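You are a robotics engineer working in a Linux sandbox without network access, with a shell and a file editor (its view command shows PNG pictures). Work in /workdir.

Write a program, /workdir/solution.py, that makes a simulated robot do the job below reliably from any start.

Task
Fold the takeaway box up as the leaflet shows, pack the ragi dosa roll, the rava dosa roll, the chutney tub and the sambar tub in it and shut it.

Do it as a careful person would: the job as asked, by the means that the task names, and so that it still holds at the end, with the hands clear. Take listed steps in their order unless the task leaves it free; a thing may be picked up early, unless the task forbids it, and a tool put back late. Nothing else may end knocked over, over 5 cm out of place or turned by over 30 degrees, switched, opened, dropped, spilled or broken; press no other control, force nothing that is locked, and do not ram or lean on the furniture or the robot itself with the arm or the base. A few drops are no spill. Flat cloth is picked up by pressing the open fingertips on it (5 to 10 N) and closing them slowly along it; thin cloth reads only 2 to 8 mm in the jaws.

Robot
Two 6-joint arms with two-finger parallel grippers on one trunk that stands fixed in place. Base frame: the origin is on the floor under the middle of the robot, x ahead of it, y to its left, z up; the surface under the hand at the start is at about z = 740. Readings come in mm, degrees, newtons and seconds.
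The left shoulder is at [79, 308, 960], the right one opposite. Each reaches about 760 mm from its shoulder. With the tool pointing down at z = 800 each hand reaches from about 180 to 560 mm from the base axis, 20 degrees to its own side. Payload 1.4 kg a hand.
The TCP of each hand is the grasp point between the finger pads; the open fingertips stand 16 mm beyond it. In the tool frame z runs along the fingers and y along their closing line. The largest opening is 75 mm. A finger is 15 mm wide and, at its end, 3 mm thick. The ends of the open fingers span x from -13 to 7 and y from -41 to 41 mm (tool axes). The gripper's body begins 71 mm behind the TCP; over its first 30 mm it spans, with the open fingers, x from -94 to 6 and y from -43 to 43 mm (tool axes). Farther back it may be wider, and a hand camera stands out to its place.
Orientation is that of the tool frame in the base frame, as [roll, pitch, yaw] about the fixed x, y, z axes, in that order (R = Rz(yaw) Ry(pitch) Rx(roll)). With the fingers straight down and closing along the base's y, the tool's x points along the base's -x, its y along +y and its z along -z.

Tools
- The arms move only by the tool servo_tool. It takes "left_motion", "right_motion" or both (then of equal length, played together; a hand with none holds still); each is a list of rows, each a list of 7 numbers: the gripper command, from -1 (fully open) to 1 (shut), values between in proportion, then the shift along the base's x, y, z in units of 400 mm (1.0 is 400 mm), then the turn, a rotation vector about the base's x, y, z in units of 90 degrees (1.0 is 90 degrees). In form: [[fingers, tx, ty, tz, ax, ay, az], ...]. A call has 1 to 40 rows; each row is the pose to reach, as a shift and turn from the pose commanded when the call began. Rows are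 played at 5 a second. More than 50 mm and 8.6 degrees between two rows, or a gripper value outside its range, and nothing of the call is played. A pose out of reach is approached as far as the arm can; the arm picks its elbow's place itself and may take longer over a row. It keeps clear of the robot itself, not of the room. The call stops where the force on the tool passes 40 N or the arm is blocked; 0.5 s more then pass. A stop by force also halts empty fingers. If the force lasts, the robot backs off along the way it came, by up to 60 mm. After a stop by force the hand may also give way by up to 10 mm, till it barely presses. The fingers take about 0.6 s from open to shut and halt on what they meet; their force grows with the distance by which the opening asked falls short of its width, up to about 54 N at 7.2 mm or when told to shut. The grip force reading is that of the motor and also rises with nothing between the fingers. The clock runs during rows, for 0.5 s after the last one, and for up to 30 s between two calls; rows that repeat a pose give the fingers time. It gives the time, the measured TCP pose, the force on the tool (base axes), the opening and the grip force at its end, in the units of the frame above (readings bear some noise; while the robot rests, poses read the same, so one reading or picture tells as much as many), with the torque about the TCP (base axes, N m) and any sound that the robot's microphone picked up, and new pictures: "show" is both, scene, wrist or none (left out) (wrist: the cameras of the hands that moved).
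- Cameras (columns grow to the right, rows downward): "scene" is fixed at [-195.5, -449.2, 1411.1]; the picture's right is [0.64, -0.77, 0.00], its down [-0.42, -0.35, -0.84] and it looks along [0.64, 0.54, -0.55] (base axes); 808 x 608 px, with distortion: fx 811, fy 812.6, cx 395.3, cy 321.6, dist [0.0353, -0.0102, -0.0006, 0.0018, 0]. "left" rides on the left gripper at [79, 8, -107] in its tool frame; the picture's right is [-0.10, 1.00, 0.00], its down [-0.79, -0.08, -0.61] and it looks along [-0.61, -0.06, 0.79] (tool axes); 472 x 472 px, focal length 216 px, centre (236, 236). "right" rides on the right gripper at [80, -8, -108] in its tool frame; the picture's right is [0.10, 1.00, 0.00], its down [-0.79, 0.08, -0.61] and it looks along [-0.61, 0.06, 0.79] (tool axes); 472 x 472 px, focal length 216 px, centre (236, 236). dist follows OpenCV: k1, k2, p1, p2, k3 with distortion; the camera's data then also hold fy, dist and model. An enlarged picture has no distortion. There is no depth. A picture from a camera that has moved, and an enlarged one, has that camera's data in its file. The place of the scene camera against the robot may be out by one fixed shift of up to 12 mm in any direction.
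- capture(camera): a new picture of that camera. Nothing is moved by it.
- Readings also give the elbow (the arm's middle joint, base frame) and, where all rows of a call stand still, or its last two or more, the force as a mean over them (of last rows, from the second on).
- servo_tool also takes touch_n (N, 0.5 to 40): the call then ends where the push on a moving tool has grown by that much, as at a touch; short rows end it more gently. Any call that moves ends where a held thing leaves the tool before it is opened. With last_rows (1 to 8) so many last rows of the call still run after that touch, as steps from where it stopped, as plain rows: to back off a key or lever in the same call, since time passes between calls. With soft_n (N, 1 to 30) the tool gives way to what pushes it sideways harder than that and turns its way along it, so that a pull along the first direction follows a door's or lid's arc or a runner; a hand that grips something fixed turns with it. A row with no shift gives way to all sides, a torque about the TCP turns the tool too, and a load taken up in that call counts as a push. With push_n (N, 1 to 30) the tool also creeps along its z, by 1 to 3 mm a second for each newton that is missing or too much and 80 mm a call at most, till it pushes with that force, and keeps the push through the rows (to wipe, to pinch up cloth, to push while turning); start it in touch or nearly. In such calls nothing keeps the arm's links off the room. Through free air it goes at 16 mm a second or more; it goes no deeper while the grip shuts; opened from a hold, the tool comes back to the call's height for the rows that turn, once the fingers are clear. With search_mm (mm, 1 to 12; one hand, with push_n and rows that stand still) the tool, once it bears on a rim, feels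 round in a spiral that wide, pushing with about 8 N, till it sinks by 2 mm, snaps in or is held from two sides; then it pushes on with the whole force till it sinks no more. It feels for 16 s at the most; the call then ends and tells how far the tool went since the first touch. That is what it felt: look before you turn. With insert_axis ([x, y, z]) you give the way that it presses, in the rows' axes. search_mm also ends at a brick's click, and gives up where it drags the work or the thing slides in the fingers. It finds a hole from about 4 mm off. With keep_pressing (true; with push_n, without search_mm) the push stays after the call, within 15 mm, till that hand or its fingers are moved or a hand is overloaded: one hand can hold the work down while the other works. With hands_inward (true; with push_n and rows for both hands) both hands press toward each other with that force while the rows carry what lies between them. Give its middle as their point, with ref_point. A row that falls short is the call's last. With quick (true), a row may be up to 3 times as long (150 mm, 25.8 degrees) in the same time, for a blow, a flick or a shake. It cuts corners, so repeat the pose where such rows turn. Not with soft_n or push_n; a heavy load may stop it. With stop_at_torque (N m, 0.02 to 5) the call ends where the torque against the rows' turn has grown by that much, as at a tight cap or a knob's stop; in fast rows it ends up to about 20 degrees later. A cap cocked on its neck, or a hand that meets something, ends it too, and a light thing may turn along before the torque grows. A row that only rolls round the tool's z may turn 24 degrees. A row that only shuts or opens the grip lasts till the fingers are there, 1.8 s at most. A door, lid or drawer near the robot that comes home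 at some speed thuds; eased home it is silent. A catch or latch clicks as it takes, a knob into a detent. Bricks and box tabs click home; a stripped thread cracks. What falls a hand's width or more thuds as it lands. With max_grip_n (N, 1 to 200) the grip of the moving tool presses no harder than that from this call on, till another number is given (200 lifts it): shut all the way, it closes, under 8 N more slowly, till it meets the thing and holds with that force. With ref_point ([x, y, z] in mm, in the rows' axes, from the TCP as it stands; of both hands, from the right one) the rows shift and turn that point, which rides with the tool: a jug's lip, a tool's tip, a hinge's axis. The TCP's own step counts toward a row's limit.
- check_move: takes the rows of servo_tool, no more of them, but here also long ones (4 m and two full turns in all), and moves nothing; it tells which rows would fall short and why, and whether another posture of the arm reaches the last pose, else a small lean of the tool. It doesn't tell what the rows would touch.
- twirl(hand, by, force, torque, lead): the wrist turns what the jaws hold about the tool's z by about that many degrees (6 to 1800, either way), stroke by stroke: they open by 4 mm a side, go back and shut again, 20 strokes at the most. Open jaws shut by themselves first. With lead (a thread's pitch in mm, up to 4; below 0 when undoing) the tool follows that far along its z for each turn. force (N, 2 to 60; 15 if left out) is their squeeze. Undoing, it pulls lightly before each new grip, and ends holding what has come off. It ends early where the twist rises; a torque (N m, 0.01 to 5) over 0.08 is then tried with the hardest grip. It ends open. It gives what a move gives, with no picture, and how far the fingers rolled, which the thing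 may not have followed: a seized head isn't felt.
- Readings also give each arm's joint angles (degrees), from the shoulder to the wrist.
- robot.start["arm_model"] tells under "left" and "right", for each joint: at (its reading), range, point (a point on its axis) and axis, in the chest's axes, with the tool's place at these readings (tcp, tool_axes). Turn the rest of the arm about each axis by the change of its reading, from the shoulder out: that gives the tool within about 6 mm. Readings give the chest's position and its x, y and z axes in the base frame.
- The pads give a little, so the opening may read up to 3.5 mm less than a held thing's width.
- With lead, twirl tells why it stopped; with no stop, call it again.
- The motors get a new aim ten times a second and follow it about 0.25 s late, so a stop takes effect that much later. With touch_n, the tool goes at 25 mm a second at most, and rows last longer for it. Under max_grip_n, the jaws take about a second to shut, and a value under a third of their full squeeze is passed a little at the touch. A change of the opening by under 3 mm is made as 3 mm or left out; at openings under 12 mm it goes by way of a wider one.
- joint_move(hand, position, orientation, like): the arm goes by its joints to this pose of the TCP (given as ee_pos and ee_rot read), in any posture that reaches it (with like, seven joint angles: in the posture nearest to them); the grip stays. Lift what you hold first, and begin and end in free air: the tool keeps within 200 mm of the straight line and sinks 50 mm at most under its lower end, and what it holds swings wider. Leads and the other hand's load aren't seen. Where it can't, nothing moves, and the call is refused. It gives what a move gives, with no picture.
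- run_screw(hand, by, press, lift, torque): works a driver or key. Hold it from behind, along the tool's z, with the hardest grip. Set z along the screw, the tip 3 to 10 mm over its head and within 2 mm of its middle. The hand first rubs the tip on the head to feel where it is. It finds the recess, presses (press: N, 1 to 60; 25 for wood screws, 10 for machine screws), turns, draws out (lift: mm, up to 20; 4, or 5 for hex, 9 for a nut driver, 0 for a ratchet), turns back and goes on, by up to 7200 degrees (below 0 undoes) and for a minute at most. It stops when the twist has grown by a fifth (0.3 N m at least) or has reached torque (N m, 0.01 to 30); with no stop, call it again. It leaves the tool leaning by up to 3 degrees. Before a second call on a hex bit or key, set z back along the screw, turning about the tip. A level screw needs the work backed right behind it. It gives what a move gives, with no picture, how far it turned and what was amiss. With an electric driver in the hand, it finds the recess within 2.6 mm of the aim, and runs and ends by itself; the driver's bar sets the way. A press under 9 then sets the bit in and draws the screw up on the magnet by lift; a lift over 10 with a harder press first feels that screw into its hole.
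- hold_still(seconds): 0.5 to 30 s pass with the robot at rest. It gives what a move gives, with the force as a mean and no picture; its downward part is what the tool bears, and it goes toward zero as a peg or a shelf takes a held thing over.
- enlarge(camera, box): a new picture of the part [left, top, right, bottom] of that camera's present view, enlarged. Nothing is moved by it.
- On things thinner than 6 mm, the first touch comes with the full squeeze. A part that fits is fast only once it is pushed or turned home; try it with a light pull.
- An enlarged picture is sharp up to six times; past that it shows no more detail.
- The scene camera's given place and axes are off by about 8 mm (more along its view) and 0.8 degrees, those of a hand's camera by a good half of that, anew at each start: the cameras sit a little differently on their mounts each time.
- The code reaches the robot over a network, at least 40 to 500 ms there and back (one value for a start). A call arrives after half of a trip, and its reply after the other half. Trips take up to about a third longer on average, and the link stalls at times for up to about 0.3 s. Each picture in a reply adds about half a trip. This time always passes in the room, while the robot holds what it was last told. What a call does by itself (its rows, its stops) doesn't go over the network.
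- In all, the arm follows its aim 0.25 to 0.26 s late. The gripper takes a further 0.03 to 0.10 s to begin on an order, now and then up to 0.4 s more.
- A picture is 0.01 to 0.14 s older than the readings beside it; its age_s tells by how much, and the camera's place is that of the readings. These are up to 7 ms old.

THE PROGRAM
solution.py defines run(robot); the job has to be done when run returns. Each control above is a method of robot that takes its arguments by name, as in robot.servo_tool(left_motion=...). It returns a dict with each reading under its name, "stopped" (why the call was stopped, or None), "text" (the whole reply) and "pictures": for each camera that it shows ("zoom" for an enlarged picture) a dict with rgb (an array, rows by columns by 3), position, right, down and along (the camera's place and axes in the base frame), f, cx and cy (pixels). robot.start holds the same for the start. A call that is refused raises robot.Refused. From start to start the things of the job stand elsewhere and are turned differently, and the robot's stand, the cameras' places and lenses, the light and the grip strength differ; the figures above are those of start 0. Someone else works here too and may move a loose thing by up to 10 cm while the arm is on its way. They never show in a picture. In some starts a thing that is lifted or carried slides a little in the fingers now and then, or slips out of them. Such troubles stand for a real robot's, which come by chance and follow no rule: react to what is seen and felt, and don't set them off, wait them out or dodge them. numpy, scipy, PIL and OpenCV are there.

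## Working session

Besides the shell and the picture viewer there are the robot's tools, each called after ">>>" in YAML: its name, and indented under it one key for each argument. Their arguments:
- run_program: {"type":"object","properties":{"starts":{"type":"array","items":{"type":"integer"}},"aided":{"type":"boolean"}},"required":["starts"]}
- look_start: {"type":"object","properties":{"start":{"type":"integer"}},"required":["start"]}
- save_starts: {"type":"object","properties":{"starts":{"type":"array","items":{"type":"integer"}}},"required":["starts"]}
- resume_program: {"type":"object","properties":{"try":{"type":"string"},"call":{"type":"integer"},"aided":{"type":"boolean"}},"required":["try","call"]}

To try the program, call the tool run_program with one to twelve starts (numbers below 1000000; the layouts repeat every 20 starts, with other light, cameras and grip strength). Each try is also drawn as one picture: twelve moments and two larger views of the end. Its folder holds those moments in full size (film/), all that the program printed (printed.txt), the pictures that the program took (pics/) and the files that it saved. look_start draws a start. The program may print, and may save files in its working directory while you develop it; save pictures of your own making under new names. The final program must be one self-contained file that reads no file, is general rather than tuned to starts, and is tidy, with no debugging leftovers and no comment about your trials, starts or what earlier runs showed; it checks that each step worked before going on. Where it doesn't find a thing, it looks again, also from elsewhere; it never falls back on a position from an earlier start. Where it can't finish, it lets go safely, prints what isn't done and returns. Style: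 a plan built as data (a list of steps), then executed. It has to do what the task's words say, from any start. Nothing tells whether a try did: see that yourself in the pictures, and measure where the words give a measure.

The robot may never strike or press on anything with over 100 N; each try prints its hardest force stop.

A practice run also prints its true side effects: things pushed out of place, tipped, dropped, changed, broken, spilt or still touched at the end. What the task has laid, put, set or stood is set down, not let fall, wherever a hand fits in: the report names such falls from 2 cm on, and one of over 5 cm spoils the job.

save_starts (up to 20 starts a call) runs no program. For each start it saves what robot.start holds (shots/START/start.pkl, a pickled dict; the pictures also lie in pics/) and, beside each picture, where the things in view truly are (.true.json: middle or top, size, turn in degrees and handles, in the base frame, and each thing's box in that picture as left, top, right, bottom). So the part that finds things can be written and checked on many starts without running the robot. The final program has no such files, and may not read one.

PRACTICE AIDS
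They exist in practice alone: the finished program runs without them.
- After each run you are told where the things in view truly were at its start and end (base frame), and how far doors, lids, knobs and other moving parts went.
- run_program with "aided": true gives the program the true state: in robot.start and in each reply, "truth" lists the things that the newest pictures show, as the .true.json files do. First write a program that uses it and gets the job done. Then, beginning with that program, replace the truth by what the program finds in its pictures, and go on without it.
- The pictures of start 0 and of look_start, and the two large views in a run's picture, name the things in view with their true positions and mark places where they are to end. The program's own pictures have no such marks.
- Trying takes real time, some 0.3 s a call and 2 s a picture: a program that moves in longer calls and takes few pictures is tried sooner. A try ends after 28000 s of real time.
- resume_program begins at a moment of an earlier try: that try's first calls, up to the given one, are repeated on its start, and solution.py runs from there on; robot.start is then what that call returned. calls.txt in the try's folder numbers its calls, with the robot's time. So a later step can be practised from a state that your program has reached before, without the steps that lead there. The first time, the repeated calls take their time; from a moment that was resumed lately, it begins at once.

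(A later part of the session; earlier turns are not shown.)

```bash
cd /workdir; sed -n 1,430p s/f_ops.py
```

```text
# ----------------------------------------------------------- moving the box

def glide(box, goal, lags=(1, 1, 1)):
    """Poses (x, y, yaw) from where the box stands to a goal; what has a greater lag changes later on the way."""
    change = np.array([*(goal[:2] - box.origin[:2]), wrap(goal[2] - box.yaw)])
    count = int(max(norm(change[:2]) / 18, abs(change[2]) / 5) * max(lags) ** 0.5) + 2
    return box.place + np.linspace(0, 1, count)[:, None] ** lags * change


def way_round(cell, box, goal, least, straight):
    """The lags of a glide that leaves the box so much room, or None."""
    for lags in [(1, 1, 1)] + [(4, 1, 4), (1, 1, 4), (4, 1, 1), (4, 4, 1), (1, 4, 1), (1, 4, 4)] * (not straight):
        if cell.free(box, glide(box, goal, lags)).min() >= least:
            return lags
    return None


class Carry:
    """Slide the box over the table by one of its standing walls."""

    def __init__(self, cell, box, goal, lags):
        self.cell, self.goal, self.lags = cell, goal, lags
        walls = [(f"{side} side", v) for side in SIDES.values() for v in (0, -35, 35) if box.angles[f"{side} side"] > 65]
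        if box.angles["inner wall"] > 80:
            walls += [("front wall", u) for u in (0, -35, 35)]
        motion = [box.change_to(box.moved(*pose))[::-1] for pose in glide(box, goal, lags)]
        self.grip = WallGrip(cell, box, HANDS, walls, motion)
        self.margin = self.grip.margin

    def run(self):
        cell, grip = self.cell, self.grip
        grip.take()
        changes = [cell.box.change_to(cell.box.moved(*pose)) for pose in glide(cell.box, self.goal, self.lags)]
        cell.arms.go(grip.hand, *((spin @ grip.tip + shift + UP, spin @ grip.R) for shift, spin in changes), rest=1)
        cell.box = cell.box.moved(*self.goal)
        grip.let_go()


class Drag:
    """Slide the flat blank over the table under the fingertips; it cannot be turned this way."""
    WEIGHT = 12.0

    def __init__(self, cell, box, goal):
        self.cell, self.goal, self.shift = cell, goal, np.array([*(goal[:2] - box.origin[:2]), 0])
        self.tip = box.at(0, 60, CARD)
        R, lean = fan((0, 15, 28))
        options = []
        for hand in HANDS:
            margin = np.minimum.reduce([body(hand, self.tip + offset + UP * z, R, 0)[1]
                                        for offset in (0, self.shift) for z in (-10, 90)])
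            score = np.minimum(margin, 40) - 0.5 * lean
            options.append((score.max(), margin[np.argmax(score)], hand, R[np.argmax(score)]))
        _, self.margin, self.hand, self.R = max(options, key=lambda option: option[0])

    def run(self):
        cell, arms, hand = self.cell, self.cell.arms, self.hand
        cell.travel(hand, self.tip + UP * 90, self.R, 0)
        cell.confirm(hand)
        arms.go(hand, (self.tip + UP * 8,), step=20)
        arms.go(hand, pushing(hand, self.tip - UP * 2, self.R, -5 * UP), step=5, rest=1)
        start = arms.pose(hand)[0]
        force = self.WEIGHT * (0.45 * unit(self.shift) - UP)
        shares = np.linspace(0, 1, int(norm(self.shift) / 14) + 2)
        arms.go(hand, pushing(hand, start, self.R, -self.WEIGHT * UP),
                *(pushing(hand, start + self.shift * k, self.R, force) for k in shares), step=15, rest=1)
        end = arms.pose(hand)[0]
        cell.box = cell.box.moved(*(cell.box.origin + end - start)[:2], cell.box.yaw)
        arms.go(hand, (end, self.R), (end + UP * 10,), (end + UP * 90,), step=16)


def arrange(cell, plan, wanted):
    """Plan a piece of work, after bringing the box as near to a wanted (x, y, yaw) as suits it."""
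    for attempt in range(4):
        box, poses, cost = cell.box, cell.box.place[None], [0]
        flat = max(box.angles["left side"], box.angles["right side"]) < 65
        least = min(15, cell.free(box, poses)[0] - 2)
        if wanted is not None:
            x, y, yaw = (wanted[0], -wanted[1], 180 - wanted[2]) if cell.mirrored else wanted
            yaws = [box.yaw] if flat else yaw + np.arange(-50, 51, 10)
            others = np.array(list(itertools.product(x + np.arange(-80, 121, 20), y + np.arange(-240, 241, 20), yaws)))
            poses = np.vstack([poses, others[cell.free(box, others) > max(least, 8)]])
            cost = np.hypot(norm((poses[:, :2] - [x, y]) * [1.5, 1]), 3 * wrap(poses[:, 2] - yaw))
            cost[0] -= 60 + 100 * attempt
        best = (0, None, None, None)
        for rank, index in enumerate(np.argsort(cost)[:500]):
            if rank > 160 and best[0] > 5:
                break
            work, part = plan(box.moved(*poses[index]))
            margin, shift = work.margin + (4 if index == 0 else 0), None
            if index and margin > best[0]:
                lags = way_round(cell, box, poses[index], min(least, 6), flat)
                if lags is None:
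                    continue
                shift = Drag(cell, box, poses[index]) if flat else Carry(cell, box, poses[index], lags)
                margin = min(margin, shift.margin + 6)
            if margin > best[0]:
                best = (margin, work, part, shift)
            if margin >= GOOD:
                break
        margin, work, part, shift = best
        note("arrange", part, box.place, float(margin), shift and shift.goal, quiet=True)
        if work is None and any(BARRED.values()):
            BARRED.update({hand: [] for hand in HANDS})
            continue
        if work is None:
            break
        if shift:
            shift.run()
            cell.park()
        if not (shift and flat):
            return work, part
        cell.survey()
    raise Trouble("there is no place for the box where the hands can do this")


# ----------------------------------------------------------------- folding

class SideFold:
    """Pry a side wall off the table by its edge and press it right over, so that it springs back upright."""
    KEY_ROWS = [(-62, 90, 8, OPEN, 0, 0), (-62, 0, 8, OPEN, 0, 0), (-52, 0, 8, OPEN, 13, 0), (-30, 35, 8, OPEN, 9, 0),
                (0, 45, 8, 40, 6, 0), (46, 15, 8, 25, 4, -20)]

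    def __init__(self, cell, box, name):
        self.cell, self.name, self.margin = cell, name, -100.0
        s = self.s = signs(name)[0]
        self.ears = [f"{SIDES[s]} {end} ear" for end in ENDS.values()]
        self.loose = [{name: range(0, 111, 4)}] + [{ear: range(-80, 31, 5)} for ear in self.ears]
        tree, options = cell.tree(), []
        for hand, v, camera in itertools.product(HANDS, (0, -25, 25, -50, 50), (1, -1)):
            lane = Lane(cell, hand, box.at(s * SIDE_U, v), -s * box.U, camera)
            work, margin = lane.judge(self.KEY_ROWS, tree)
            on_table = lane.point(-75, 0)[0] - cell.table_edge
            options.append((min(margin, on_table + 10), v, lane, work))
        for margin, v, lane, work in sorted(options, key=lambda option: -min(option[0], 40))[:6]:
            if margin <= max(self.margin, 0):
                continue
            holder = OTHER[lane.hand]
            toward = np.sign((SHOULDER[holder] - box.origin) @ box.V)
            spots = [(s * u, v + toward * dv) for u, dv in ((0, 30), (0, 42), (-12, 42), (0, 54)) if abs(v + toward * dv) < 85]
            hold = Hold(cell, box, holder, spots, work, 20, push=lane.inward * 8)
            if min(margin, hold.margin) > self.margin:
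                self.margin, self.lane, self.hold, self.v = min(margin, hold.margin), lane, hold, v
            if self.margin > 28:
                break

    def press_edge(self, angle, push):
        """Bring the pad against the wall's edge; tells where that edge is."""
        lane = self.lane
        height, down = max(WALL * sin(angle) - 9, 0), -3 * (angle < 10)
        lane.stroke([(-WALL * cos(angle) - 12, height + z, 8, OPEN, 0, down) for z in (3, 0)], step=14, rest=1)
        lane.put(-WALL * cos(angle), height, 8, OPEN, (3, down))
        for share in (0.55, 1):
            x = lane.where()[0]
            deeper = 1.2 * (angle < 10 and x > -WALL - 7)  # the pad is to bite at the very bottom of the edge
            lane.put(x, height - deeper, 8, OPEN, (push * share, down), step=14)
            if lane.where()[0] > 16 - WALL * cos(angle):
                self.back_off()
                raise Trouble("the finger rode over the wall's edge")
        return lane.where()[0]

    def back_off(self):
        x, z = self.lane.where()
        self.lane.stroke([(x, z + 3, 8, OPEN, 0, 0), (-67, max(z + 3, 20), 8, OPEN, 0, 0)], step=20)

    def pry(self):
        """A brisk lift by friction, after which the edge stays clear of the table."""
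        push = (13, 16, 11)[self.cell.retries % 3]
        x = self.press_edge(0, push)
        rows = [(x + WALL * (1 - cos(a)), WALL * sin(a), 8, OPEN, push, lift) for a, lift in ((5, 3), (13, 3), (22, 2), (30, 1))]
        self.lane.stroke(rows + rows[-1:] + [(x, 27, 8, OPEN, 0, 0), (-66, 22, 8, OPEN, 0, 0)], step=22)

    def lift(self, start):
        """Carry the edge up by friction till the wall is steep enough to be pushed."""
        lane = self.lane
        x = self.press_edge(start, 12)
        for before, angle in itertools.pairwise([start] + [a for a in (25, 42) if a > start]):
            lane.put(lane.where()[0] + WALL * (cos(before) - cos(angle)), WALL * sin(angle) - 8, 8, OPEN, (12, 0))
            if lane.where()[0] > x + WALL * (cos(start) - cos(angle)) + 28:
                self.back_off()
                raise Trouble("the finger slipped off the wall's edge")

    def run(self):
        cell, lane = self.cell, self.lane
        self.hold.down()
        cell.travel(lane.hand, *lane.pose(-62, 90, 8, OPEN), OPEN)
        cell.confirm(lane.hand)
        lane.crease, lane.inward, lane.hold = cell.box.at(self.s * SIDE_U, self.v), -self.s * cell.box.U, self.hold
        lane.feel_table(-64, 8, OPEN)
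        angle = cell.box.angles[self.name]
        if angle < 7:
            self.pry()
            angle = 9
        if angle < 42:
            self.lift(angle)
        for a in (55, 75, 95, 112, 126):
            lane.track(-44 * cos(a) - 1.5, 44 * sin(a), 8, OPEN if a < 80 else 40, (0, -4), (9, 2))
        for x, z in ((36, 33), (43, 26), (46, 19), (46, 14), (46, 14)):
            lane.track(x, z, 8, 25, (2, -20), (4, 0))
        for a in (150, 125, 105, 88):
            lane.put(-45 * cos(a) - 3, 45 * sin(a) + 2, 8, 25)
        lane.put(-12, 46, 8, 45)
        lane.put(-12, 90, 8, 45, step=25)
        cell.box = cell.box.folded({self.name: 90, **dict.fromkeys(self.ears, -40)})
        self.hold.off()


class GripFold:
    """Grip a panel, turn it far over its crease, bring it back to square and let go."""

    def __init__(self, cell, box, name, goal, grips, schedules, spots, weight):
        """grips: (point, tool axes) on the flat panel; schedules: first and last angles of the other creases."""
        self.cell, self.name, self.margin = cell, name, -100.0
        self.loose = [{other: box.angles[other] + np.arange(-24, 25, 4) for other in schedules[0]},
                      {name: range(-60 if name.endswith("ear") else -24, 121, 4)}]
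        start, clutter, options = box.angles[name], cell.tree(), []
        for schedule, ahead in itertools.product(schedules, (0, 14)):
            angles = np.r_[np.arange(start + ahead, goal - 4, 8), goal]
            states = [{other: first + (last - first) * k for other, (first, last) in schedule.items()} | {name: angle}
                      for angle, k in zip(angles, np.linspace(0, 1, len(angles)))]
            frames = self.frames(box, states)
            for hand, grip in itertools.product(HANDS, grips):
                tips, R = self.poses(frames, grip)
                balls, margin = body(hand, tips, R, CARD)
                before, ready = body(hand, tips[0] - np.outer((0, 50), R[0, :, 2]), R[[0, 0]], 48)
                margin = np.minimum.accumulate(np.minimum(margin + 8, 2 * clearance(balls, clutter)))
                count = np.sum(margin > GOOD) - 1
                if ready.min() > 4 and count > 2 and angles[count - 1] > min(start + 60, goal - 13):
                    least = min(margin[count], ready.min() + 10)
                    score = angles[count - 1] + min(least, 30) - 0.3 * ahead
                    options.append((score, least, hand, grip, states[:count], np.concatenate([balls[:count + 1:2], before])))
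        for _, margin, hand, grip, states, work in sorted(options, key=lambda option: -option[0])[:5]:
            hold = Hold(cell, box, OTHER[hand], spots, work, weight, [box.folded(states[1]), box.folded(states[-1])])
            if min(margin, hold.margin) > self.margin:
                self.margin, self.hand, self.grip, self.states, self.hold = min(margin, hold.margin), hand, grip, states, hold
            if self.margin >= GOOD:
                break

    def frames(self, box, states):
        """The panel as it stands now, turned as in the first state; then the panel in each state."""
        frames = [box.folded(state).frame(self.name) for state in states]
        return [(*box.frame(self.name), frames[0][1])] + [(shift, axes, axes) for shift, axes in frames]

    @staticmethod
    def poses(frames, grip):
        shifts, axes, facing = map(np.array, zip(*frames))
        return shifts + axes[..., :2] @ grip[0], facing @ grip[1]

    def way(self, states):
        return list(zip(*self.poses(self.frames(self.cell.box, states), self.grip)))

    def run(self):
        cell, arms, hand, name = self.cell, self.cell.arms, self.hand, self.name
        self.hold.down()
        tip, R = self.way(self.states)[0]
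        cell.travel(hand, tip - 50 * R[:, 2], R, 48)
        cell.confirm(hand, *self.states[0])
        over, first, *way = self.way(self.states)
        arms.go(hand, over, (None, None, 16), first, step=18, rest=1)
        arms.go(hand, (None, None, 0), rest=3)
        if not 0.8 < arms.width(hand) < 7:
            raise Trouble(f"the {name} is not in the jaws")
        note(name, hand, self.states[0], self.states[-1], self.margin, true_angles(), quiet=True)
        arms.go(hand, *way, step=15, rest=8)
        note("  top", arms.width(hand), true_angles(), quiet=True)
        settled = max(0.62 * (self.states[-1][name] - 12), self.states[0][name])
        back = [state for state in self.states[::-1] if state[name] > settled + 3]
        back.append({**(back or self.states)[-1], name: settled})
        way = self.way(back)[1:]
        arms.go(hand, *way, step=15)
        arms.go(hand, (None, None, 30), rest=3)
        tip, R = way[-1]
        arms.go(hand, (tip - 55 * R[:, 2],), step=20)
        cell.box = cell.box.folded({name: settled})
        self.hold.off()


def ear_fold(cell, box, name):
    s, t = signs(name)
    down = np.array([-s, 0.0, 0])
    grips = [(np.array([s * (SIDE_U + 32), t * (EAR_V + 40 + 4 * camera)]), aim(down, np.array([0, t * camera, 0.0])))
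             for camera in (1, -1)]
    spots = [(s * u, t * v) for u, v in ((0, -20), (-25, -20), (0, -50), (-30, -50), (-40, 30))]
    return GripFold(cell, box, name, 163, grips, [{f"{SIDES[s]} side": (90, 90)}], spots, 12)


def wing_fold(cell, box, name):
    s = signs(name)[0]
    out, down = np.array([s, 0.0, 0]), np.array([0, -1.0, 0])
    grips = [(np.array([s * (WING_U + 33), 296.0]), aim(mix(down, -out, slant), camera * out))
             for camera, slant in ((1, 20), (1, 30), (-1, 5))]
    a, b = box.angles["back wall"], box.angles["lid"]
    schedules = [{"back wall": (a + first, a + last), "lid": (b + first / 2, b + last / 2)}
                 for first, last in ((0, 0), (0, 20), (14, 20), (14, 36))]
    spots = [(-s * u, v) for u, v in ((40, -30), (55, -50), (20, -55), (55, 0))]
    return GripFold(cell, box, name, 150, grips, schedules, spots, 16)


def flap_fold(cell, box, name):
    down, across = np.array([0, -1.0, 0]), np.array([1.0, 0, 0])
    grips = [(np.array([camera * u, FLAP_V + 22]), aim(mix(down, across, -0.6 * camera * u), camera * across))
             for camera in (1, -1) for u in (0, 25, 40)]  # off the middle, the fingers' broad side faces away from the wing
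    a, b = box.angles["back wall"], box.angles["lid"]
    schedules = [{"back wall": (a + first, a + 7 - last), "lid": (b + first / 2, b - 7 - last / 2)}
                 for first in (0, 20) for last in (4, 10)]
    spots = [(u, v) for u in (-55, 55) for v in (-50, 0, 50)]
    return GripFold(cell, box, name, 124, grips, schedules, spots, 18)


class FrontFold:
    """Raise the front wall, roll the inner wall over the ears and press its tabs home."""
    KEY_ROWS = [(-135, 60, 50, 0, 0, 0), (-135, 8, 50, 0, 0, 0), (-60, 24, 50, 0, 6, 0), (-3, 48, 35, 0, 6, 0),
                (-30, 45, 35, 52, 4, -6), (0, 22, 0, 30, 8, -8), (0, 11, 0, 30, 8, -15), (3, 54, 0, 0, 0, -22)]
    RAISING = [(-84, 23, 50), (-72, 21, 50), (-60, 16, 50), (-50, 15, 50), (-42, 17, 50), (-36, 28, 47), (-28, 36, 43),
               (-19, 41, 38), (-11, 45, 35), (-7, 48, 35)]
    ROLLING = [(-8, 64, 35, 0), (0, 82, 35, 20), (10, 83, 35, 52), (20, 78, 35, 52), (28, 68, 33, 52), (32, 57, 30, 52),
               (32, 46, 26, 50), (28, 36, 21, 43)]
    loose = [FRONT_CREASES]

    def __init__(self, cell, box, name):
        self.cell, self.margin = cell, -100.0
        tree = cell.tree()
        tipped = turn(box.U, -2.5)
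        raised = [(np.eye(3), 0 * UP), (tipped, box.origin - tipped @ box.origin + UP * 38)]
        for hand, u, camera in itertools.product(HANDS, (0, -20, 20), (1, -1)):
            lane = Lane(cell, hand, box.at(u, -END_V), box.V, camera)
            work, margin = lane.judge(self.KEY_ROWS, tree)
            margin = min(margin, 30 - abs(u) / 4)
            if margin <= max(self.margin, 0):
                continue
            hold = Hold(cell, box, OTHER[hand], [(u, v) for v in (20, 35, 50, 65)], work, 18, push=box.V * 6)
            walls = [(f"{side} side", v) for side in SIDES.values() for v in (-30, 10)]
            grip = WallGrip(cell, box, [OTHER[hand]], walls, raised, work[:3])
            if min(margin, hold.margin, grip.margin) > self.margin:
                self.margin, self.lane, self.u = min(margin, hold.margin, grip.margin), lane, u
                self.hold, self.grip = hold, grip

    def get_under(self):
        """Slip the finger under the front, and tell how far; if that lies flat, the other hand lifts the box for it."""
        cell, lane, grip = self.cell, self.lane, self.grip
        front = np.vstack([cell.box.on(name, PANEL_POINTS[name]) for name in FRONT_CREASES]) - lane.crease
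        end = front[np.argmin(front @ lane.inward)]
        entry, flat = min(end @ lane.inward, -104) + 14 + 4 * cell.retries, end[2] < 18
        lane.feel_table(-135, 50, 0)
        level = (0, lane.drag)  # on a level path nothing holds the hand up
        lane.put(-135, 9, 50, 0, level)
        if flat:
            grip.take()
            tipped = turn(cell.box.U, -2.5) @ grip.R
            cell.arms.go(grip.hand, (grip.tip + UP * 38, tipped), step=10, rest=1)
            lane.stroke([(entry, z, 50, 0, *level) for z in (10, 7)], step=15)
            cell.arms.go(grip.hand, (grip.tip + UP * 9, tipped), step=8)
            grip.let_go()
        before = cell.box
        self.hold.down(sure=SURE / 2 if flat else SURE)  # the box may be propped up on the finger
        shift, spin = before.change_to(cell.box)
        lane.crease, lane.inward = spin @ lane.crease + shift, spin @ lane.inward
        if not flat:
            lane.put(entry, 9, 50, 0, level, step=15)
        return entry

    def raise_wall(self, entry):
        lane = self.lane
        lane.hold = self.hold
        for x, z, lean in [(entry + 5, 17, 50)] + [row for row in self.RAISING if row[0] > entry + 9]:
            lane.track(x, z, lean, 0, (2, -2), (9, 6))
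            if lane.felt()[0] > (12.5 if x < -55 else 19):  # farther in, the tip has to slip past a crease
                lane.put(*lane.where(), lean, 0)
                raise Trouble("the finger jams against the front")
        lane.hold = None

    def run(self):
        cell, lane = self.cell, self.lane
        cell.travel(lane.hand, *lane.pose(-135, 60, 50, 0), 0)
        cell.confirm(lane.hand)
        lane.crease, lane.inward = cell.box.at(self.u, -END_V), cell.box.V
        self.raise_wall(self.get_under())
        for x, z, lean, width in self.ROLLING:
            lane.track(x, z, lean, width, (0, -9), (4, 1), finger=1)
        for z, lean, width in ((22, 14, 36), (22, 4, 31), (17, 0, 30), (13, 0, 30), (13, 0, 30)):
            lane.track(-3, z, lean, width, (5, -22), (7, -4), rest=1)
        for width in (22, 14, 0, 0):
            lane.put(-2, max(lane.where()[1], 13), 0, width, (4, -3), rest=2)
        if cell.arms.width(lane.hand) > 12:
            raise Trouble("the inner wall does not go down")
        x, z = lane.where() + [cell.arms.width(lane.hand) / 2, 0]
        for sunk, squeeze in enumerate((28, 20, 14, 10)):
            if cell.arms.clicks < 2:
                lane.put(x, z - sunk, 0, 0, (0, -19), rest=2, max_grip_n=squeeze)
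        lane.put(x, z, 0, 0)
        lane.put(x - 11, 13, 0, 22, rest=2, max_grip_n=200)
        lane.put(x - 11, 75, 0, 22, step=20)
        lane.put(x, 75, 0, 0, rest=2)
        lane.put(x, 55, 0, 0)
        for push in (5, 12, 18):
            lane.put(x, max(lane.where()[1], 48), 0, 0, (0, -push), rest=2)
        lane.put(x, 62, 0, 0)
        lane.put(x, 100, 0, 0, step=25)
        note("clicks", cell.arms.clicks, quiet=True)
        if cell.arms.clicks >= 2:
            self.loose = ()
        cell.box = cell.box.folded(dict.fromkeys([*FRONT_CREASES, "left front ear", "right front ear"], 90))
        self.hold.off()


class BackFold:
    """Tilt the tray, set a finger under the lid near its hinge and lower the tray; then push the lid on over."""
    TILT, REACH = 40, 112
    APPROACH = [(-335, 90, 50), (-265, 100, 60), (-190, 115, 68)]
    RAISING = [(40, 36, 72), (32, 42, 70), (22, 48, 68), (11, 54, 66), (0, 60, 62), (0, 72, 58), (0, 84, 55), (0, 95, 52)]
    CLOSING = [(25, 120, 50), (37, 120, 45), (48, 116, 40), (58, 110, 35), (68, 104, 30), (78, 98, 30)]
    loose = [BACK_CREASES]

    def __init__(self, cell, box, name):
        self.cell, self.margin = cell, -100.0
        tree = cell.tree()
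        rows = [*self.APPROACH, *(self.raising(*state) for state in self.RAISING), *map(self.closing, self.CLOSING)]
        motion = [self.tilted(box, angle) for angle in (0, self.TILT / 2, self.TILT)]
        for hand, u, camera in itertools.product(HANDS, (0, -25, 25), (1, -1)):
            lane = Lane(cell, hand, box.at(u, END_V), -box.V, camera)
            work, margin = lane.judge([(*row, 0, 3, 0) for row in rows], tree)
            margin = min(margin, 30 - abs(u) / 4)
            if margin <= max(self.margin, 0):
                continue
            grip = WallGrip(cell, box, [OTHER[hand]], [("front wall", u)], motion, work[:len(rows) - 3])
            if min(margin, grip.margin) > self.margin:
                self.margin, self.lane, self.grip, self.u = min(margin, grip.margin), lane, grip, u

    @staticmethod
    def tilted(box, angle):
```

```bash
cd /workdir; sed -n 430,840p s/f_ops.py
```

```text
    def tilted(box, angle):
        spin, pivot = turn(box.U, angle), box.at(0, -END_V)
        return spin, pivot - spin @ pivot

    def raising(self, tilt, rise, lean):
        return (2 * END_V * (1 - cos(tilt)) - self.REACH * cos(rise) - 4, 2 * END_V * sin(tilt) + self.REACH * sin(rise), lean)

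    @staticmethod
    def closing(state):
        angle, along, lean = state
        return along * sin(angle) - 2, 56 + along * cos(angle), lean

    def run(self):
        cell, arms, lane, grip = self.cell, self.cell.arms, self.lane, self.grip
        grip.take()
        box = cell.box
        lane.crease, lane.inward = box.at(self.u, END_V), -box.V
        cell.travel(lane.hand, *lane.pose(*self.APPROACH[0], 0), 0)

        def holder(tilt, push=0 * UP, at=None):
            spin, shift = self.tilted(box, tilt)
            return pushing(grip.hand, spin @ grip.tip + shift, spin @ grip.R, push, at)

        def push(x, z, lean, tilt, rise, newtons):
            force = newtons * mix(UP, lane.inward, rise)
            arms.move({lane.hand: [pushing(lane.hand, *lane.pose(x, z, lean, 0), force)],
                       grip.hand: [holder(tilt, -force, lane.point(x, z))]}, step=20)
            trace(lane, -1)

        arms.go(grip.hand, *(holder(tilt) for tilt in np.linspace(0, self.TILT, 9)), step=20)
        lane.stroke([(*row, 0, 0, 0) for row in self.APPROACH[1:]], step=30)
        for i, (tilt, rise, lean) in enumerate(self.RAISING):
            push(*self.raising(tilt, rise, lean), tilt, rise, min(2 * i, 4))
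        for state in self.CLOSING[:2]:
            push(*self.closing(state), 0, 90 + state[0], 3)
        arms.go(grip.hand, (grip.tip, grip.R))
        arms.go(grip.hand, (None, None, 28), rest=2)
        away = grip.tip + UP * 46
        arms.go(grip.hand, (away - box.V * 3,), (away - box.V * 70,), step=15)
        for state in self.CLOSING[2:]:
            lane.put(*self.closing(state), 0, (1, -3), step=15)
        lane.stroke([(*self.closing(state), 0, 0, -3) for state in self.CLOSING[-2:1:-1]], step=25)
        arms.go(grip.hand, (away - box.V * 26, None, OPEN), (grip.tip - box.V * 26,), step=15)
        arms.go(grip.hand, (grip.tip - box.V * 6, None, 0), step=8, rest=3)
        lane.stroke([(x, z, 50, 0, 0, 0) for x, z in ((60, 150), (20, 170), (-30, 175), (-90, 175), (-130, 190))], step=30)
        grip.let_go()
        cell.box = box.folded({"back wall": 43, "lid": 35})


# ----------------------------------------------------------------- packing

PLACES = {"ragi dosa roll": (55, 4), "rava dosa roll": (10, 4), "chutney tub": (-46, 40), "sambar tub": (-46, -33)}


def misplacement(cell, name):
    """How far a thing is from its place in the box, where it leaves room for the rest, the wings and the flap."""
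    if name not in cell.packed:
        return 1000.0
    du, dv, yaw = np.subtract(cell.packed[name], (*PLACES[name], 0))
    return max(abs(du) + 70 * abs(sin(yaw)) * ("roll" in name), 0.7 * abs(dv))


def pack(cell, box, name):
    """A tub that no one grip takes from where it stands into the box is brought nearer first."""
    work = Pack(cell, box, name)
    if work.margin < 5 and "tub" in name and name in cell.things:
        stops = cell.things[name].foot + 130 * heading(np.arange(0, 360, 20))
        crowded = (cell.tree(box).query(stops)[0] < 80) | (stops[:, 0] < cell.table_edge + 60)
        distance = np.minimum(*(norm(stops - shoulder) for shoulder in SHOULDER.values())) + 1000 * crowded
        if distance.min() < 1000:
            fetch = Pack(cell, box, name, stops[np.argmin(distance)])
            fetch.margin = min(fetch.margin, 5)
            return max(work, fetch, key=lambda option: option.margin)
    return work


class Pack:
    """Take a roll or a tub and set it down at its place in the box, or at a stop on the way; a roll is to lie along v."""
    loose = ()

    def __init__(self, cell, box, name, stop=None):
        self.cell, self.name, self.stop, self.margin, best = cell, name, stop, -100.0, -1e9
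        contents = cell.contents(box)
        thing = self.thing = contents.pop(name, None) or cell.things[name]
        self.roll = "roll" in name
        # The jaws never shut on a roll so far as to dent it.
        self.opening, self.closed, self.squeeze = (44 if name in cell.packed else 50, 27.2, 4.5) if self.roll else (72, 0, 9)
        across = thing.yaw + (np.array([0, 180]) if self.roll else np.arange(0, 360, 20))
        placed = box.yaw + (np.array([0, 180]) if self.roll else np.arange(0, 360, 30))
        leans, cants = (0, 12, -12, 24, -24, 31, -31, 36, -36, 41, -41, 46, -46), (0, 12, -12) if self.roll else (0,)
        across, placed, lean, cant = np.array(list(itertools.product(across, placed, leans, cants))).T

        def axes(closing):
            along = heading(closing + 90)
            return aim(mix(mix(-UP, heading(closing), cant), along, lean), along)

        R0, R1 = axes(across), axes(placed)
        height = np.maximum(overhang(R0) + 3 + 25 * np.abs(sin(cant)), 7)
        offset = times(height, UP) + times(8 * np.tan(np.radians(np.abs(lean))), R0[..., 2] * [1, 1, 0])
        pick = thing.foot + offset
        put = self.goal(box) + np.einsum("nij,nkj,nk->ni", R1, R0, offset)
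        tree = cKDTree(np.vstack([cell.clutter(name, "platter"), box.points(without=("base",))]
                                 + [other.points for other in contents.values()]))
        line_of_sight = np.linspace(self.stand_off(pick, R0) + R0 @ CAMERA, pick, 12)[:8]
        in_view = 3 * tree.query(line_of_sight, distance_upper_bound=30)[0].min(axis=0) - 20
        for hand in HANDS:
            margin = np.minimum(1.5 * inverse(hand, pick, R0)[1] - 12, in_view)
            for tips, R, width in ((pick, R0, self.opening), (self.stand_off(pick, R0), R0, self.opening),
                                   (pick + UP * 40, R0, self.opening),
                                   *((put + UP * lift, R1, thing.size[0] + 6) for lift in (0, 35, 70))):
                balls, room = body(hand, tips, R, width)
                floor = (balls[:, :, 2] - RADII)[:, BEHIND > 25].min(axis=1) - cell.level
                margin = np.minimum.reduce([margin, room + 12, 4 * room, 3 * clearance(balls, tree) + 12, 3 * floor])
            score = np.minimum(margin, 24) - 0.15 * np.abs(lean) - 0.4 * np.abs(cant)
            i = np.argmax(score)
            if score[i] > best:
                best, self.margin, self.hand = score[i], margin[i], hand
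                self.pick, self.put_axes = (pick[i], R0[i]), R1[i]

    def goal(self, box):
        return box.at(*PLACES[self.name], CARD + 1) if self.stop is None else self.stop + UP

    @staticmethod
    def stand_off(tip, R):
        return tip + 30 * (UP - R[..., 2])

    def sight(self, tolerance):
        """Correct the thing's place and the grip by the hand's camera; along a low line of sight that tells little."""
        cell, before, (tip, R), view = self.cell, self.thing, self.pick, self.cell.look(self.hand)
        cell.forget(self.name, before.foot)
        if not cell.spot(self.name, [view], 0.4):
            raise Trouble(f"the {self.name} is not where it was")
        seen = cell.loads()[self.name]
        cell.forget(self.name, seen.foot)
        ray, shift = unit(seen.foot + UP * seen.size[2] - view.eye), seen.foot - before.foot
        ahead = unit(ray * [1, 1, 0])
        shift -= ahead * np.clip(shift @ ahead, -40, 40) * ramp(-ray[2], sin(58), sin(27))
        askew = self.roll * wrap(2 * (seen.yaw - before.yaw)) / 2
        if norm(shift) > tolerance or abs(askew) > 12:
            raise Trouble(f"the {self.name} is not where it was")
        foot, spin = before.foot + shift, turn(UP, askew)
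        tip, R = foot + spin @ (tip - before.foot), spin @ R
        nearer = unit(R[:, 0] * [1, 1, 0]) * np.sign(R[:2, 0] @ (SHOULDER[self.hand] - tip)[:2])
        tips = [tip + nearer * k for k in range(0, 25 if self.roll else 10, 3) if inverse(self.hand, tip + nearer * k, R)[1] > 5]
        if not tips:
            raise Trouble(f"the {self.name} is out of reach")
        self.thing, self.pick = Thing(self.name, *foot[:2], seen.yaw, foot[2]), (tips[0], R)
        return self.pick

    def take(self):
        arms, hand = self.cell.arms, self.hand
        self.cell.travel(hand, self.stand_off(*self.pick), self.pick[1], self.opening)
        for height in (32, 0):
            tip, R = self.sight(10 + height / 2)
            arms.go(hand, (tip + height * (UP - R[:, 2] / 4), R), step=12, rest=1)
        arms.go(hand, (None, None, self.thing.size[0] + 2), rest=2)
        arms.go(hand, (None, None, self.closed), rest=7, max_grip_n=self.squeeze)
        if self.roll and arms.grip(hand) < 1.5:
            self.closed -= 3.1
            arms.go(hand, (None, None, self.closed), rest=5)
        note("  held %.1f %.1f" % (arms.width(hand), arms.grip(hand)), quiet=True)
        self.load = (self.thing.points[::3] - tip) @ R
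        if not self.holding():
            raise Trouble(f"the {self.name} is not in the jaws")

    def holding(self):
        return self.cell.arms.grip(self.hand) > 1 and abs(self.cell.arms.width(self.hand) - self.thing.size[0] + 2) < 9

    def set_down(self, tip, R):
        arms, hand = self.cell.arms, self.hand
        with contextlib.suppress(Trouble):
            arms.go(hand, (tip + UP * 12, R), step=15, carrying=True)
            arms.go(hand, (tip,), step=5, rest=1, carrying=True)
        note("  at %.1f %.1f" % (arms.width(hand), arms.grip(hand)), arms.force(hand, tip), quiet=True)
        arms.go(hand, (None, None, max(arms.width(hand), self.thing.size[0] - 5) + 9), rest=4, max_grip_n=200)
        arms.go(hand, (tip + UP * 70,), step=15)

    def carry(self, tip, R):
        cell = self.cell
        cell.arms.travel(self.hand, tip + UP * 70, R, self.closed, cell.tree(cell.box), cell.level, self.load)
        if not self.holding():
            raise Trouble(f"the {self.name} slipped out of the jaws")

    def run(self):
        cell, arms, hand, box, R = self.cell, self.cell.arms, self.hand, self.cell.box, self.put_axes
        note("pack", self.name, hand, self.margin, self.pick[1][:, 2], self.pick[0] - self.thing.foot, quiet=True)
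        self.take()
        tip = self.goal(box) + R @ self.pick[1].T @ (self.pick[0] - self.thing.foot)
        try:
            arms.go(hand, (self.pick[0] + UP * 40,), step=12, carrying=True)
            self.carry(tip, R)
            if self.stop is None:
                cell.confirm(hand, held=tip + UP * 70 + self.load @ R.T)
        except Trouble:
            if self.holding():
                self.carry(*self.pick)
                self.set_down(*self.pick)
            else:
                cell.forget(self.name, arms.pose(hand)[0])
            raise
        cell.forget(self.name, box.origin if self.stop is None else self.stop)
        shift, spin = box.change_to(cell.box)
        self.set_down(spin @ tip + shift, spin @ R)


# ---------------------------------------------------------------- shutting

def lid_turn(box):
    return box.angles["back wall"] + box.angles["lid"]


class Clamp:
    """An open hand astride an edge of the lid: one finger on the lid, the other's pad against what hangs from it."""
    AXES = fan((20, 30, 40, 50, 60, 70), range(0, 360, 15), range(0, 360, 10))[0] * [[1], [-1], [-1]]

    def __init__(self, hand, point, away, way, depths, shares):
        """way: (box, tree, gap, above) all along the work; shares: how much the hand may turn along with the lid."""
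        self.hand, self.point, self.away = hand, np.array([*point, 0.0]), np.array([*away, 0.0])
        bearing = [state for state, _, gap, _ in way if gap < 0]
        self.middle, self.margin, best = (lid_turn(bearing[0]) + lid_turn(bearing[-1])) / 2, -100.0, (-1e9, None)
        for self.width, self.share in itertools.product((52, 63, 74), shares):
            self.R = self.AXES
            for state in bearing[0], bearing[-1]:
                R, span = self.axes(state)
                depth = (span + self.pad_end(R, -self.away) - self.pad_end(R, UP))[:, 2] - CARD / 2
                self.R = self.R[(depths[0] < depth) & (span[:, 2] < depths[1]) & (span @ self.away > 0.7 * self.width)
                                & (R[..., 2] @ self.away < -0.25) & (R[:, 2, 2] > 0.25)]
            margin, swept = np.full(len(self.R), 40.0), []
            for state, tree, gap, above in way if len(self.R) else ():
                balls, room = body(hand, *self.pose(state, gap, above), self.width)
                margin = np.minimum.reduce([margin, room + 4, 3 * clearance(balls, tree, True) + 18])
                swept.append(balls)
            aside = swept and swept[-2][:, -10:-3, 1].mean(axis=1) * np.sign(SHOULDER[hand][1])
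            for i in np.argsort(-np.minimum(margin, 24) - 0.03 * np.array(aside))[:1]:
                score = min(margin[i], 24) + 0.03 * aside[i]
                if score > best[0]:
                    best = score, (self.R[i], self.width, self.share, margin[i], np.array(swept)[:, i])
        if best[1]:
            self.R, self.width, self.share, self.margin, self.balls = best[1]

    @staticmethod
    def pad_end(R, way):
        """From the middle of a pad's edge to the end of it that lies foremost in a direction."""
        return times(10 * np.tanh(8 * R[..., 0] @ way) - 3, R[..., 0])

    def axes(self, state):
        """The tool's axes, and the line from the finger on the lid to the other, in the lid's frame."""
        R = turn([1, 0, 0], (self.share - 1) * (lid_turn(state) - self.middle)) @ self.R
        return R, times(self.width * np.sign(R[..., 1] @ self.away), R[..., 1])

    def pose(self, state, gap, above=0):
        """The pose with one finger so high over the lid and the other so far outside the crease."""
        (R, span), (shift, axes) = self.axes(state), state.frame("lid")
        tip = self.point + gap * self.away - self.pad_end(R, -self.away) - span / 2
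        tip[..., 2] = span[..., 2] / 2 - self.pad_end(R, UP)[..., 2] - CARD / 2 - above
        return shift + tip @ axes.T, axes @ R

    def row(self, state, gap, above=0, push=0):
        return (*pushing(self.hand, *self.pose(state, gap, above), state.frame("lid")[1] @ self.away * -push), self.width)

    def swung(self, swing, state, gap, above=0):
        """A row turned by a rotation vector about the finger on the lid."""
        (tip, R), axes = self.pose(state, gap, above), state.frame("lid")[1]
        spin, half = Rotation.from_rotvec(swing, degrees=True).as_matrix(), axes @ self.axes(state)[1] / 2
        return tip - half + spin @ half + self.pad_end(R, axes[:, 2]) - self.pad_end(spin @ R, axes[:, 2]), spin @ R, self.width

    def short(self, arms, state, gap):
        """How far the hand stays outside a pose, and how far back along its fingers."""
        tip, R = self.pose(state, gap)
        miss = arms.pose(self.hand)[0] - tip
        return miss @ state.frame("lid")[1] @ self.away, -miss @ R[:, 2]


class Lower:
    """Lower the lid with both hands holding the wings in, till the wings are between the sides."""
    SINKING = [(76, 43), (83, 46), (88, 51), (90, 58), (90, 66)]
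    UPRIGHT = 102.0  # the lid's turn at which the wings are still clear of the sides
    SLIDE = 14.0  # how far the lid draws the box along
    SWINGS = np.array(list(itertools.product(range(-40, 41, 10), repeat=3)))
    loose = LID_CREASES

    def __init__(self, cell, box, name):
        self.cell, self.clamps = cell, []
        rising, sinking = self.states(box)
        way = [(rising[-1], 34, 24), (rising[-1], 24, 0), (sinking[0], -7, 0), (sinking[2], -7, 0), (sinking[-1], -7, 0),
               (sinking[-1], 30, 30)]
        way = [(state, cell.tree(state), gap, above) for state, gap, above in way]
        for hand in HANDS:
            side = int(np.sign(box.U[1] * SHOULDER[hand][1])) or 1
            self.clamps.append(Clamp(hand, (side * WING_U, LID_V + 124), (side, 0), way, (23, 40), (0, 0.35)))
            self.margin = min(clamp.margin for clamp in self.clamps)
            if self.margin <= 0:
                return
        _, margin, self.swing, self.first = max((self.lifting(clamp, rising) for clamp in self.clamps), key=lambda way: way[0])
        self.margin = min(self.margin, margin, max(Shut(cell, sinking[-1], name).margin, 0) + 6,
                          *(arm_gap(self.clamps[0].balls[i], self.clamps[1].balls[i]) + 14 for i in (-4, -3, -2)))

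    def lifting(self, clamp, rising):
        """How a hand had best be turned at first to reach behind the lid, which leans away: score, margin, turn, clamp."""
        margin = np.full(len(self.SWINGS), 40.0)
        for share, state, gap, above in [(1, rising[0], 34, 24), *zip((1, 0.75, 0.5), rising, [24] * 3, [8] * 3)]:
            balls, room = body(clamp.hand, *clamp.swung(share * self.SWINGS, state, gap, above))
            margin = np.minimum.reduce([margin, room + 4, 3 * clearance(balls, self.cell.tree(state)) + 18])
        score = np.minimum(margin, 20) - 0.15 * norm(self.SWINGS)
        return score.max(), margin[np.argmax(score)], self.SWINGS[np.argmax(score)], clamp

    def states(self, box):
        """The box on the lid's way up to where the wings are squeezed in, and on its way down from there."""
        first = np.array([box.angles["back wall"], box.angles["lid"]])
        last = first + max(self.UPRIGHT - lid_turn(box), 0) * np.array([0.72, 0.28])
        rising = [box.folded({"back wall": a, "lid": b}) for a, b in np.linspace(first, last, 5)]
        inside = rising[-1].folded({f"{side} lid wing": 100 for side in SIDES.values()})
        return rising, [inside] + [inside.moved(*(box.origin - k * self.SLIDE * box.V)[:2], box.yaw).folded({"back wall": a, "lid": b})
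                                   for k, (a, b) in zip(np.linspace(0, 1, len(self.SINKING)), self.SINKING)]

    def run(self):
        cell, arms, first = self.cell, self.cell.arms, self.first
        second = next(clamp for clamp in self.clamps if clamp is not first)
        note("lower", self.margin, first.hand, self.swing, *[(c.hand, c.width, c.share, c.R.round(2).T.tolist()) for c in self.clamps], quiet=True)
        cell.travel(first.hand, *first.swung(self.swing, cell.box, 34, 24))
        cell.confirm(first.hand, "back wall", "lid")
        rising = self.states(cell.box)[0]
        arms.go(first.hand, first.swung(self.swing, cell.box, 34, 20), first.swung(self.swing, cell.box, 24, 10),
                *(first.swung(self.swing * (1 - i / 4), state, 24) for i, state in enumerate(rising)), step=15)
        cell.box = rising[-1]
        cell.travel(second.hand, *second.row(cell.box, 34, 24))
        cell.confirm(second.hand, "back wall", "lid")
        sinking = self.states(cell.box)[1]
        arms.go(second.hand, second.row(cell.box, 24, 8), step=15)
        arms.move({c.hand: [c.row(sinking[0], 20)] for c in self.clamps}, step=7)
        arms.move({c.hand: [c.row(sinking[0], -7, 0, 7)] for c in self.clamps}, rest=1)  # briskly, or the pads creep off
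        for state in sinking:
            arms.move({c.hand: [c.row(state, -7, 0, 7)] for c in self.clamps}, step=10, rest=1)
            note("down", true_angles(), TRUTH.get("takeaway box", {}).get("centre"), state.place, *[np.array(c.short(arms, state, -7)) for c in self.clamps], quiet=True)
            if sum(c.short(arms, state, -7)[1] for c in self.clamps) > 11.5:
                break
        arms.move({c.hand: [c.row(state, 8), c.row(state, 22, 12), c.row(state, 30, 30)] for c in self.clamps}, step=10)
        cell.box = state.folded({"back wall": 87, "lid": 60, "left lid wing": 89, "right lid wing": 89})


class Shut:
    """One hand stands behind the box while the other tucks the flap in and presses the lid home."""
    loose = LID_CREASES

    def __init__(self, cell, box, name):
        self.cell, self.margin = cell, -100.0
        way = [(self.sprung(box), 30, 30), (self.state(box, 69, box.angles["lid flap"]), 28, 0), (self.state(box, 69), -12, 0),
               (self.state(box, 81), -12, 0), (self.state(box, 81), 10, 40)]
        way = [(state, cell.tree(state), gap, above) for state, gap, above in way]
        for u, hand in itertools.product((0, -30, 30), HANDS):
            clamp = Clamp(hand, (u, FLAP_V), (0, 1), way, (20, 28), (1,))
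            if clamp.margin > max(self.margin, 0):
                hold = Hold(cell, box, OTHER[hand], [(u, END_V + CARD)], clamp.balls, 12, facing=-box.V)
                if min(clamp.margin, hold.margin) > self.margin:
                    self.margin, self.clamp, self.hold = min(clamp.margin, hold.margin), clamp, hold
            if self.margin >= GOOD:
                break

    @staticmethod
    def state(box, lid, flap=110):
        return box.folded({"back wall": 90, "lid": lid, "lid flap": flap})

    @staticmethod
    def sprung(box):
        """The lid is held down by friction alone, and may spring up this far at a touch."""
        return box.folded({"lid": min(box.angles["lid"], 44)})

    def tuck(self):
        """Bend the flap in and lower it behind the front wall; where it lands on the wall, bend it farther."""
        arms, clamp, box = self.cell.arms, self.clamp, self.cell.box
        start, high = self.state(box, max(lid_turn(box) - 89, 69)), self.state(box, 69)
        arms.go(clamp.hand, clamp.row(box, 28, 12), clamp.row(start, 28), step=10, rest=1)
        for gap, push in ((-11, 7), (-15, 10), (-19, 13)):
            arms.go(clamp.hand, clamp.row(start, gap / 2, 0, push / 2), clamp.row(high, gap, 0, push), step=6, rest=2)
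            for start in [self.state(box, lid) for lid in (73, 77, 79, 81)]:
                note("in", true_angles(), TRUTH.get("takeaway box", {}).get("centre"), np.array(clamp.short(arms, start, gap)), quiet=True)
                arms.go(clamp.hand, clamp.row(start, gap, 0, push), step=6, rest=1)
                if clamp.short(arms, start, gap)[1] > 5:
                    break
            else:
                note("in", true_angles(), TRUTH.get("takeaway box", {}).get("centre"), np.array(clamp.short(arms, start, gap)), quiet=True)
                return arms.go(clamp.hand, clamp.row(start, 0), clamp.row(start, 10, 6), clamp.row(start, 10, 30), step=8)
        raise Trouble("the flap does not go in")

    def run(self):
        cell, arms, clamp, hand = self.cell, self.cell.arms, self.clamp, self.clamp.hand
        note("shut", self.margin, hand, clamp.point, clamp.width, clamp.R.round(2).T.tolist(), self.hold.R[:, 2].round(2).tolist(), quiet=True)
        self.hold.down()
        sprung = self.sprung(cell.box)
        arms.travel(hand, *clamp.row(sprung, 30, 30), cKDTree(np.vstack([cell.tree(cell.box).data, sprung.points()])), cell.level)
        cell.confirm(hand, "lid", "back wall", "lid flap")
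        if lid_turn(cell.box) < 126:
            raise Trouble("the lid has sprung open")
        arms.go(hand, *(clamp.row(cell.box.folded({"lid": lid}), 30, 30)
                        for lid in np.linspace(sprung.angles["lid"], cell.box.angles["lid"], 4)), step=15)
        cell.confirm(hand, "lid", "back wall", "lid flap", sure=0)
        if lid_turn(cell.box) < 171 or cell.box.angles["lid flap"] < 67:
            self.tuck()
        R = clamp.pose(self.state(cell.box, 81), 0)[1]
        cell.box = self.state(cell.box, 90, 90)
        spot = cell.box.on("lid", (clamp.point[0], FLAP_V - 35)) + UP * (CARD / 2 + overhang(R))
        arms.go(hand, (spot + UP * 45, R, 0), rest=3)
        note("off", true_angles(), TRUTH.get("takeaway box", {}).get("centre"), quiet=True)
        arms.go(hand, (spot + UP * 8,), pushing(hand, spot, R, -5 * UP), step=6, rest=2)
        note("home", true_angles(), TRUTH.get("takeaway box", {}).get("centre"), arms.pose(hand)[0] - spot, quiet=True)
        arms.go(hand, (spot + UP * 5, R), (spot + UP * 60,), step=12)
        self.hold.off()
        note("free", true_angles(), TRUTH.get("takeaway box", {}).get("centre"), quiet=True)
```

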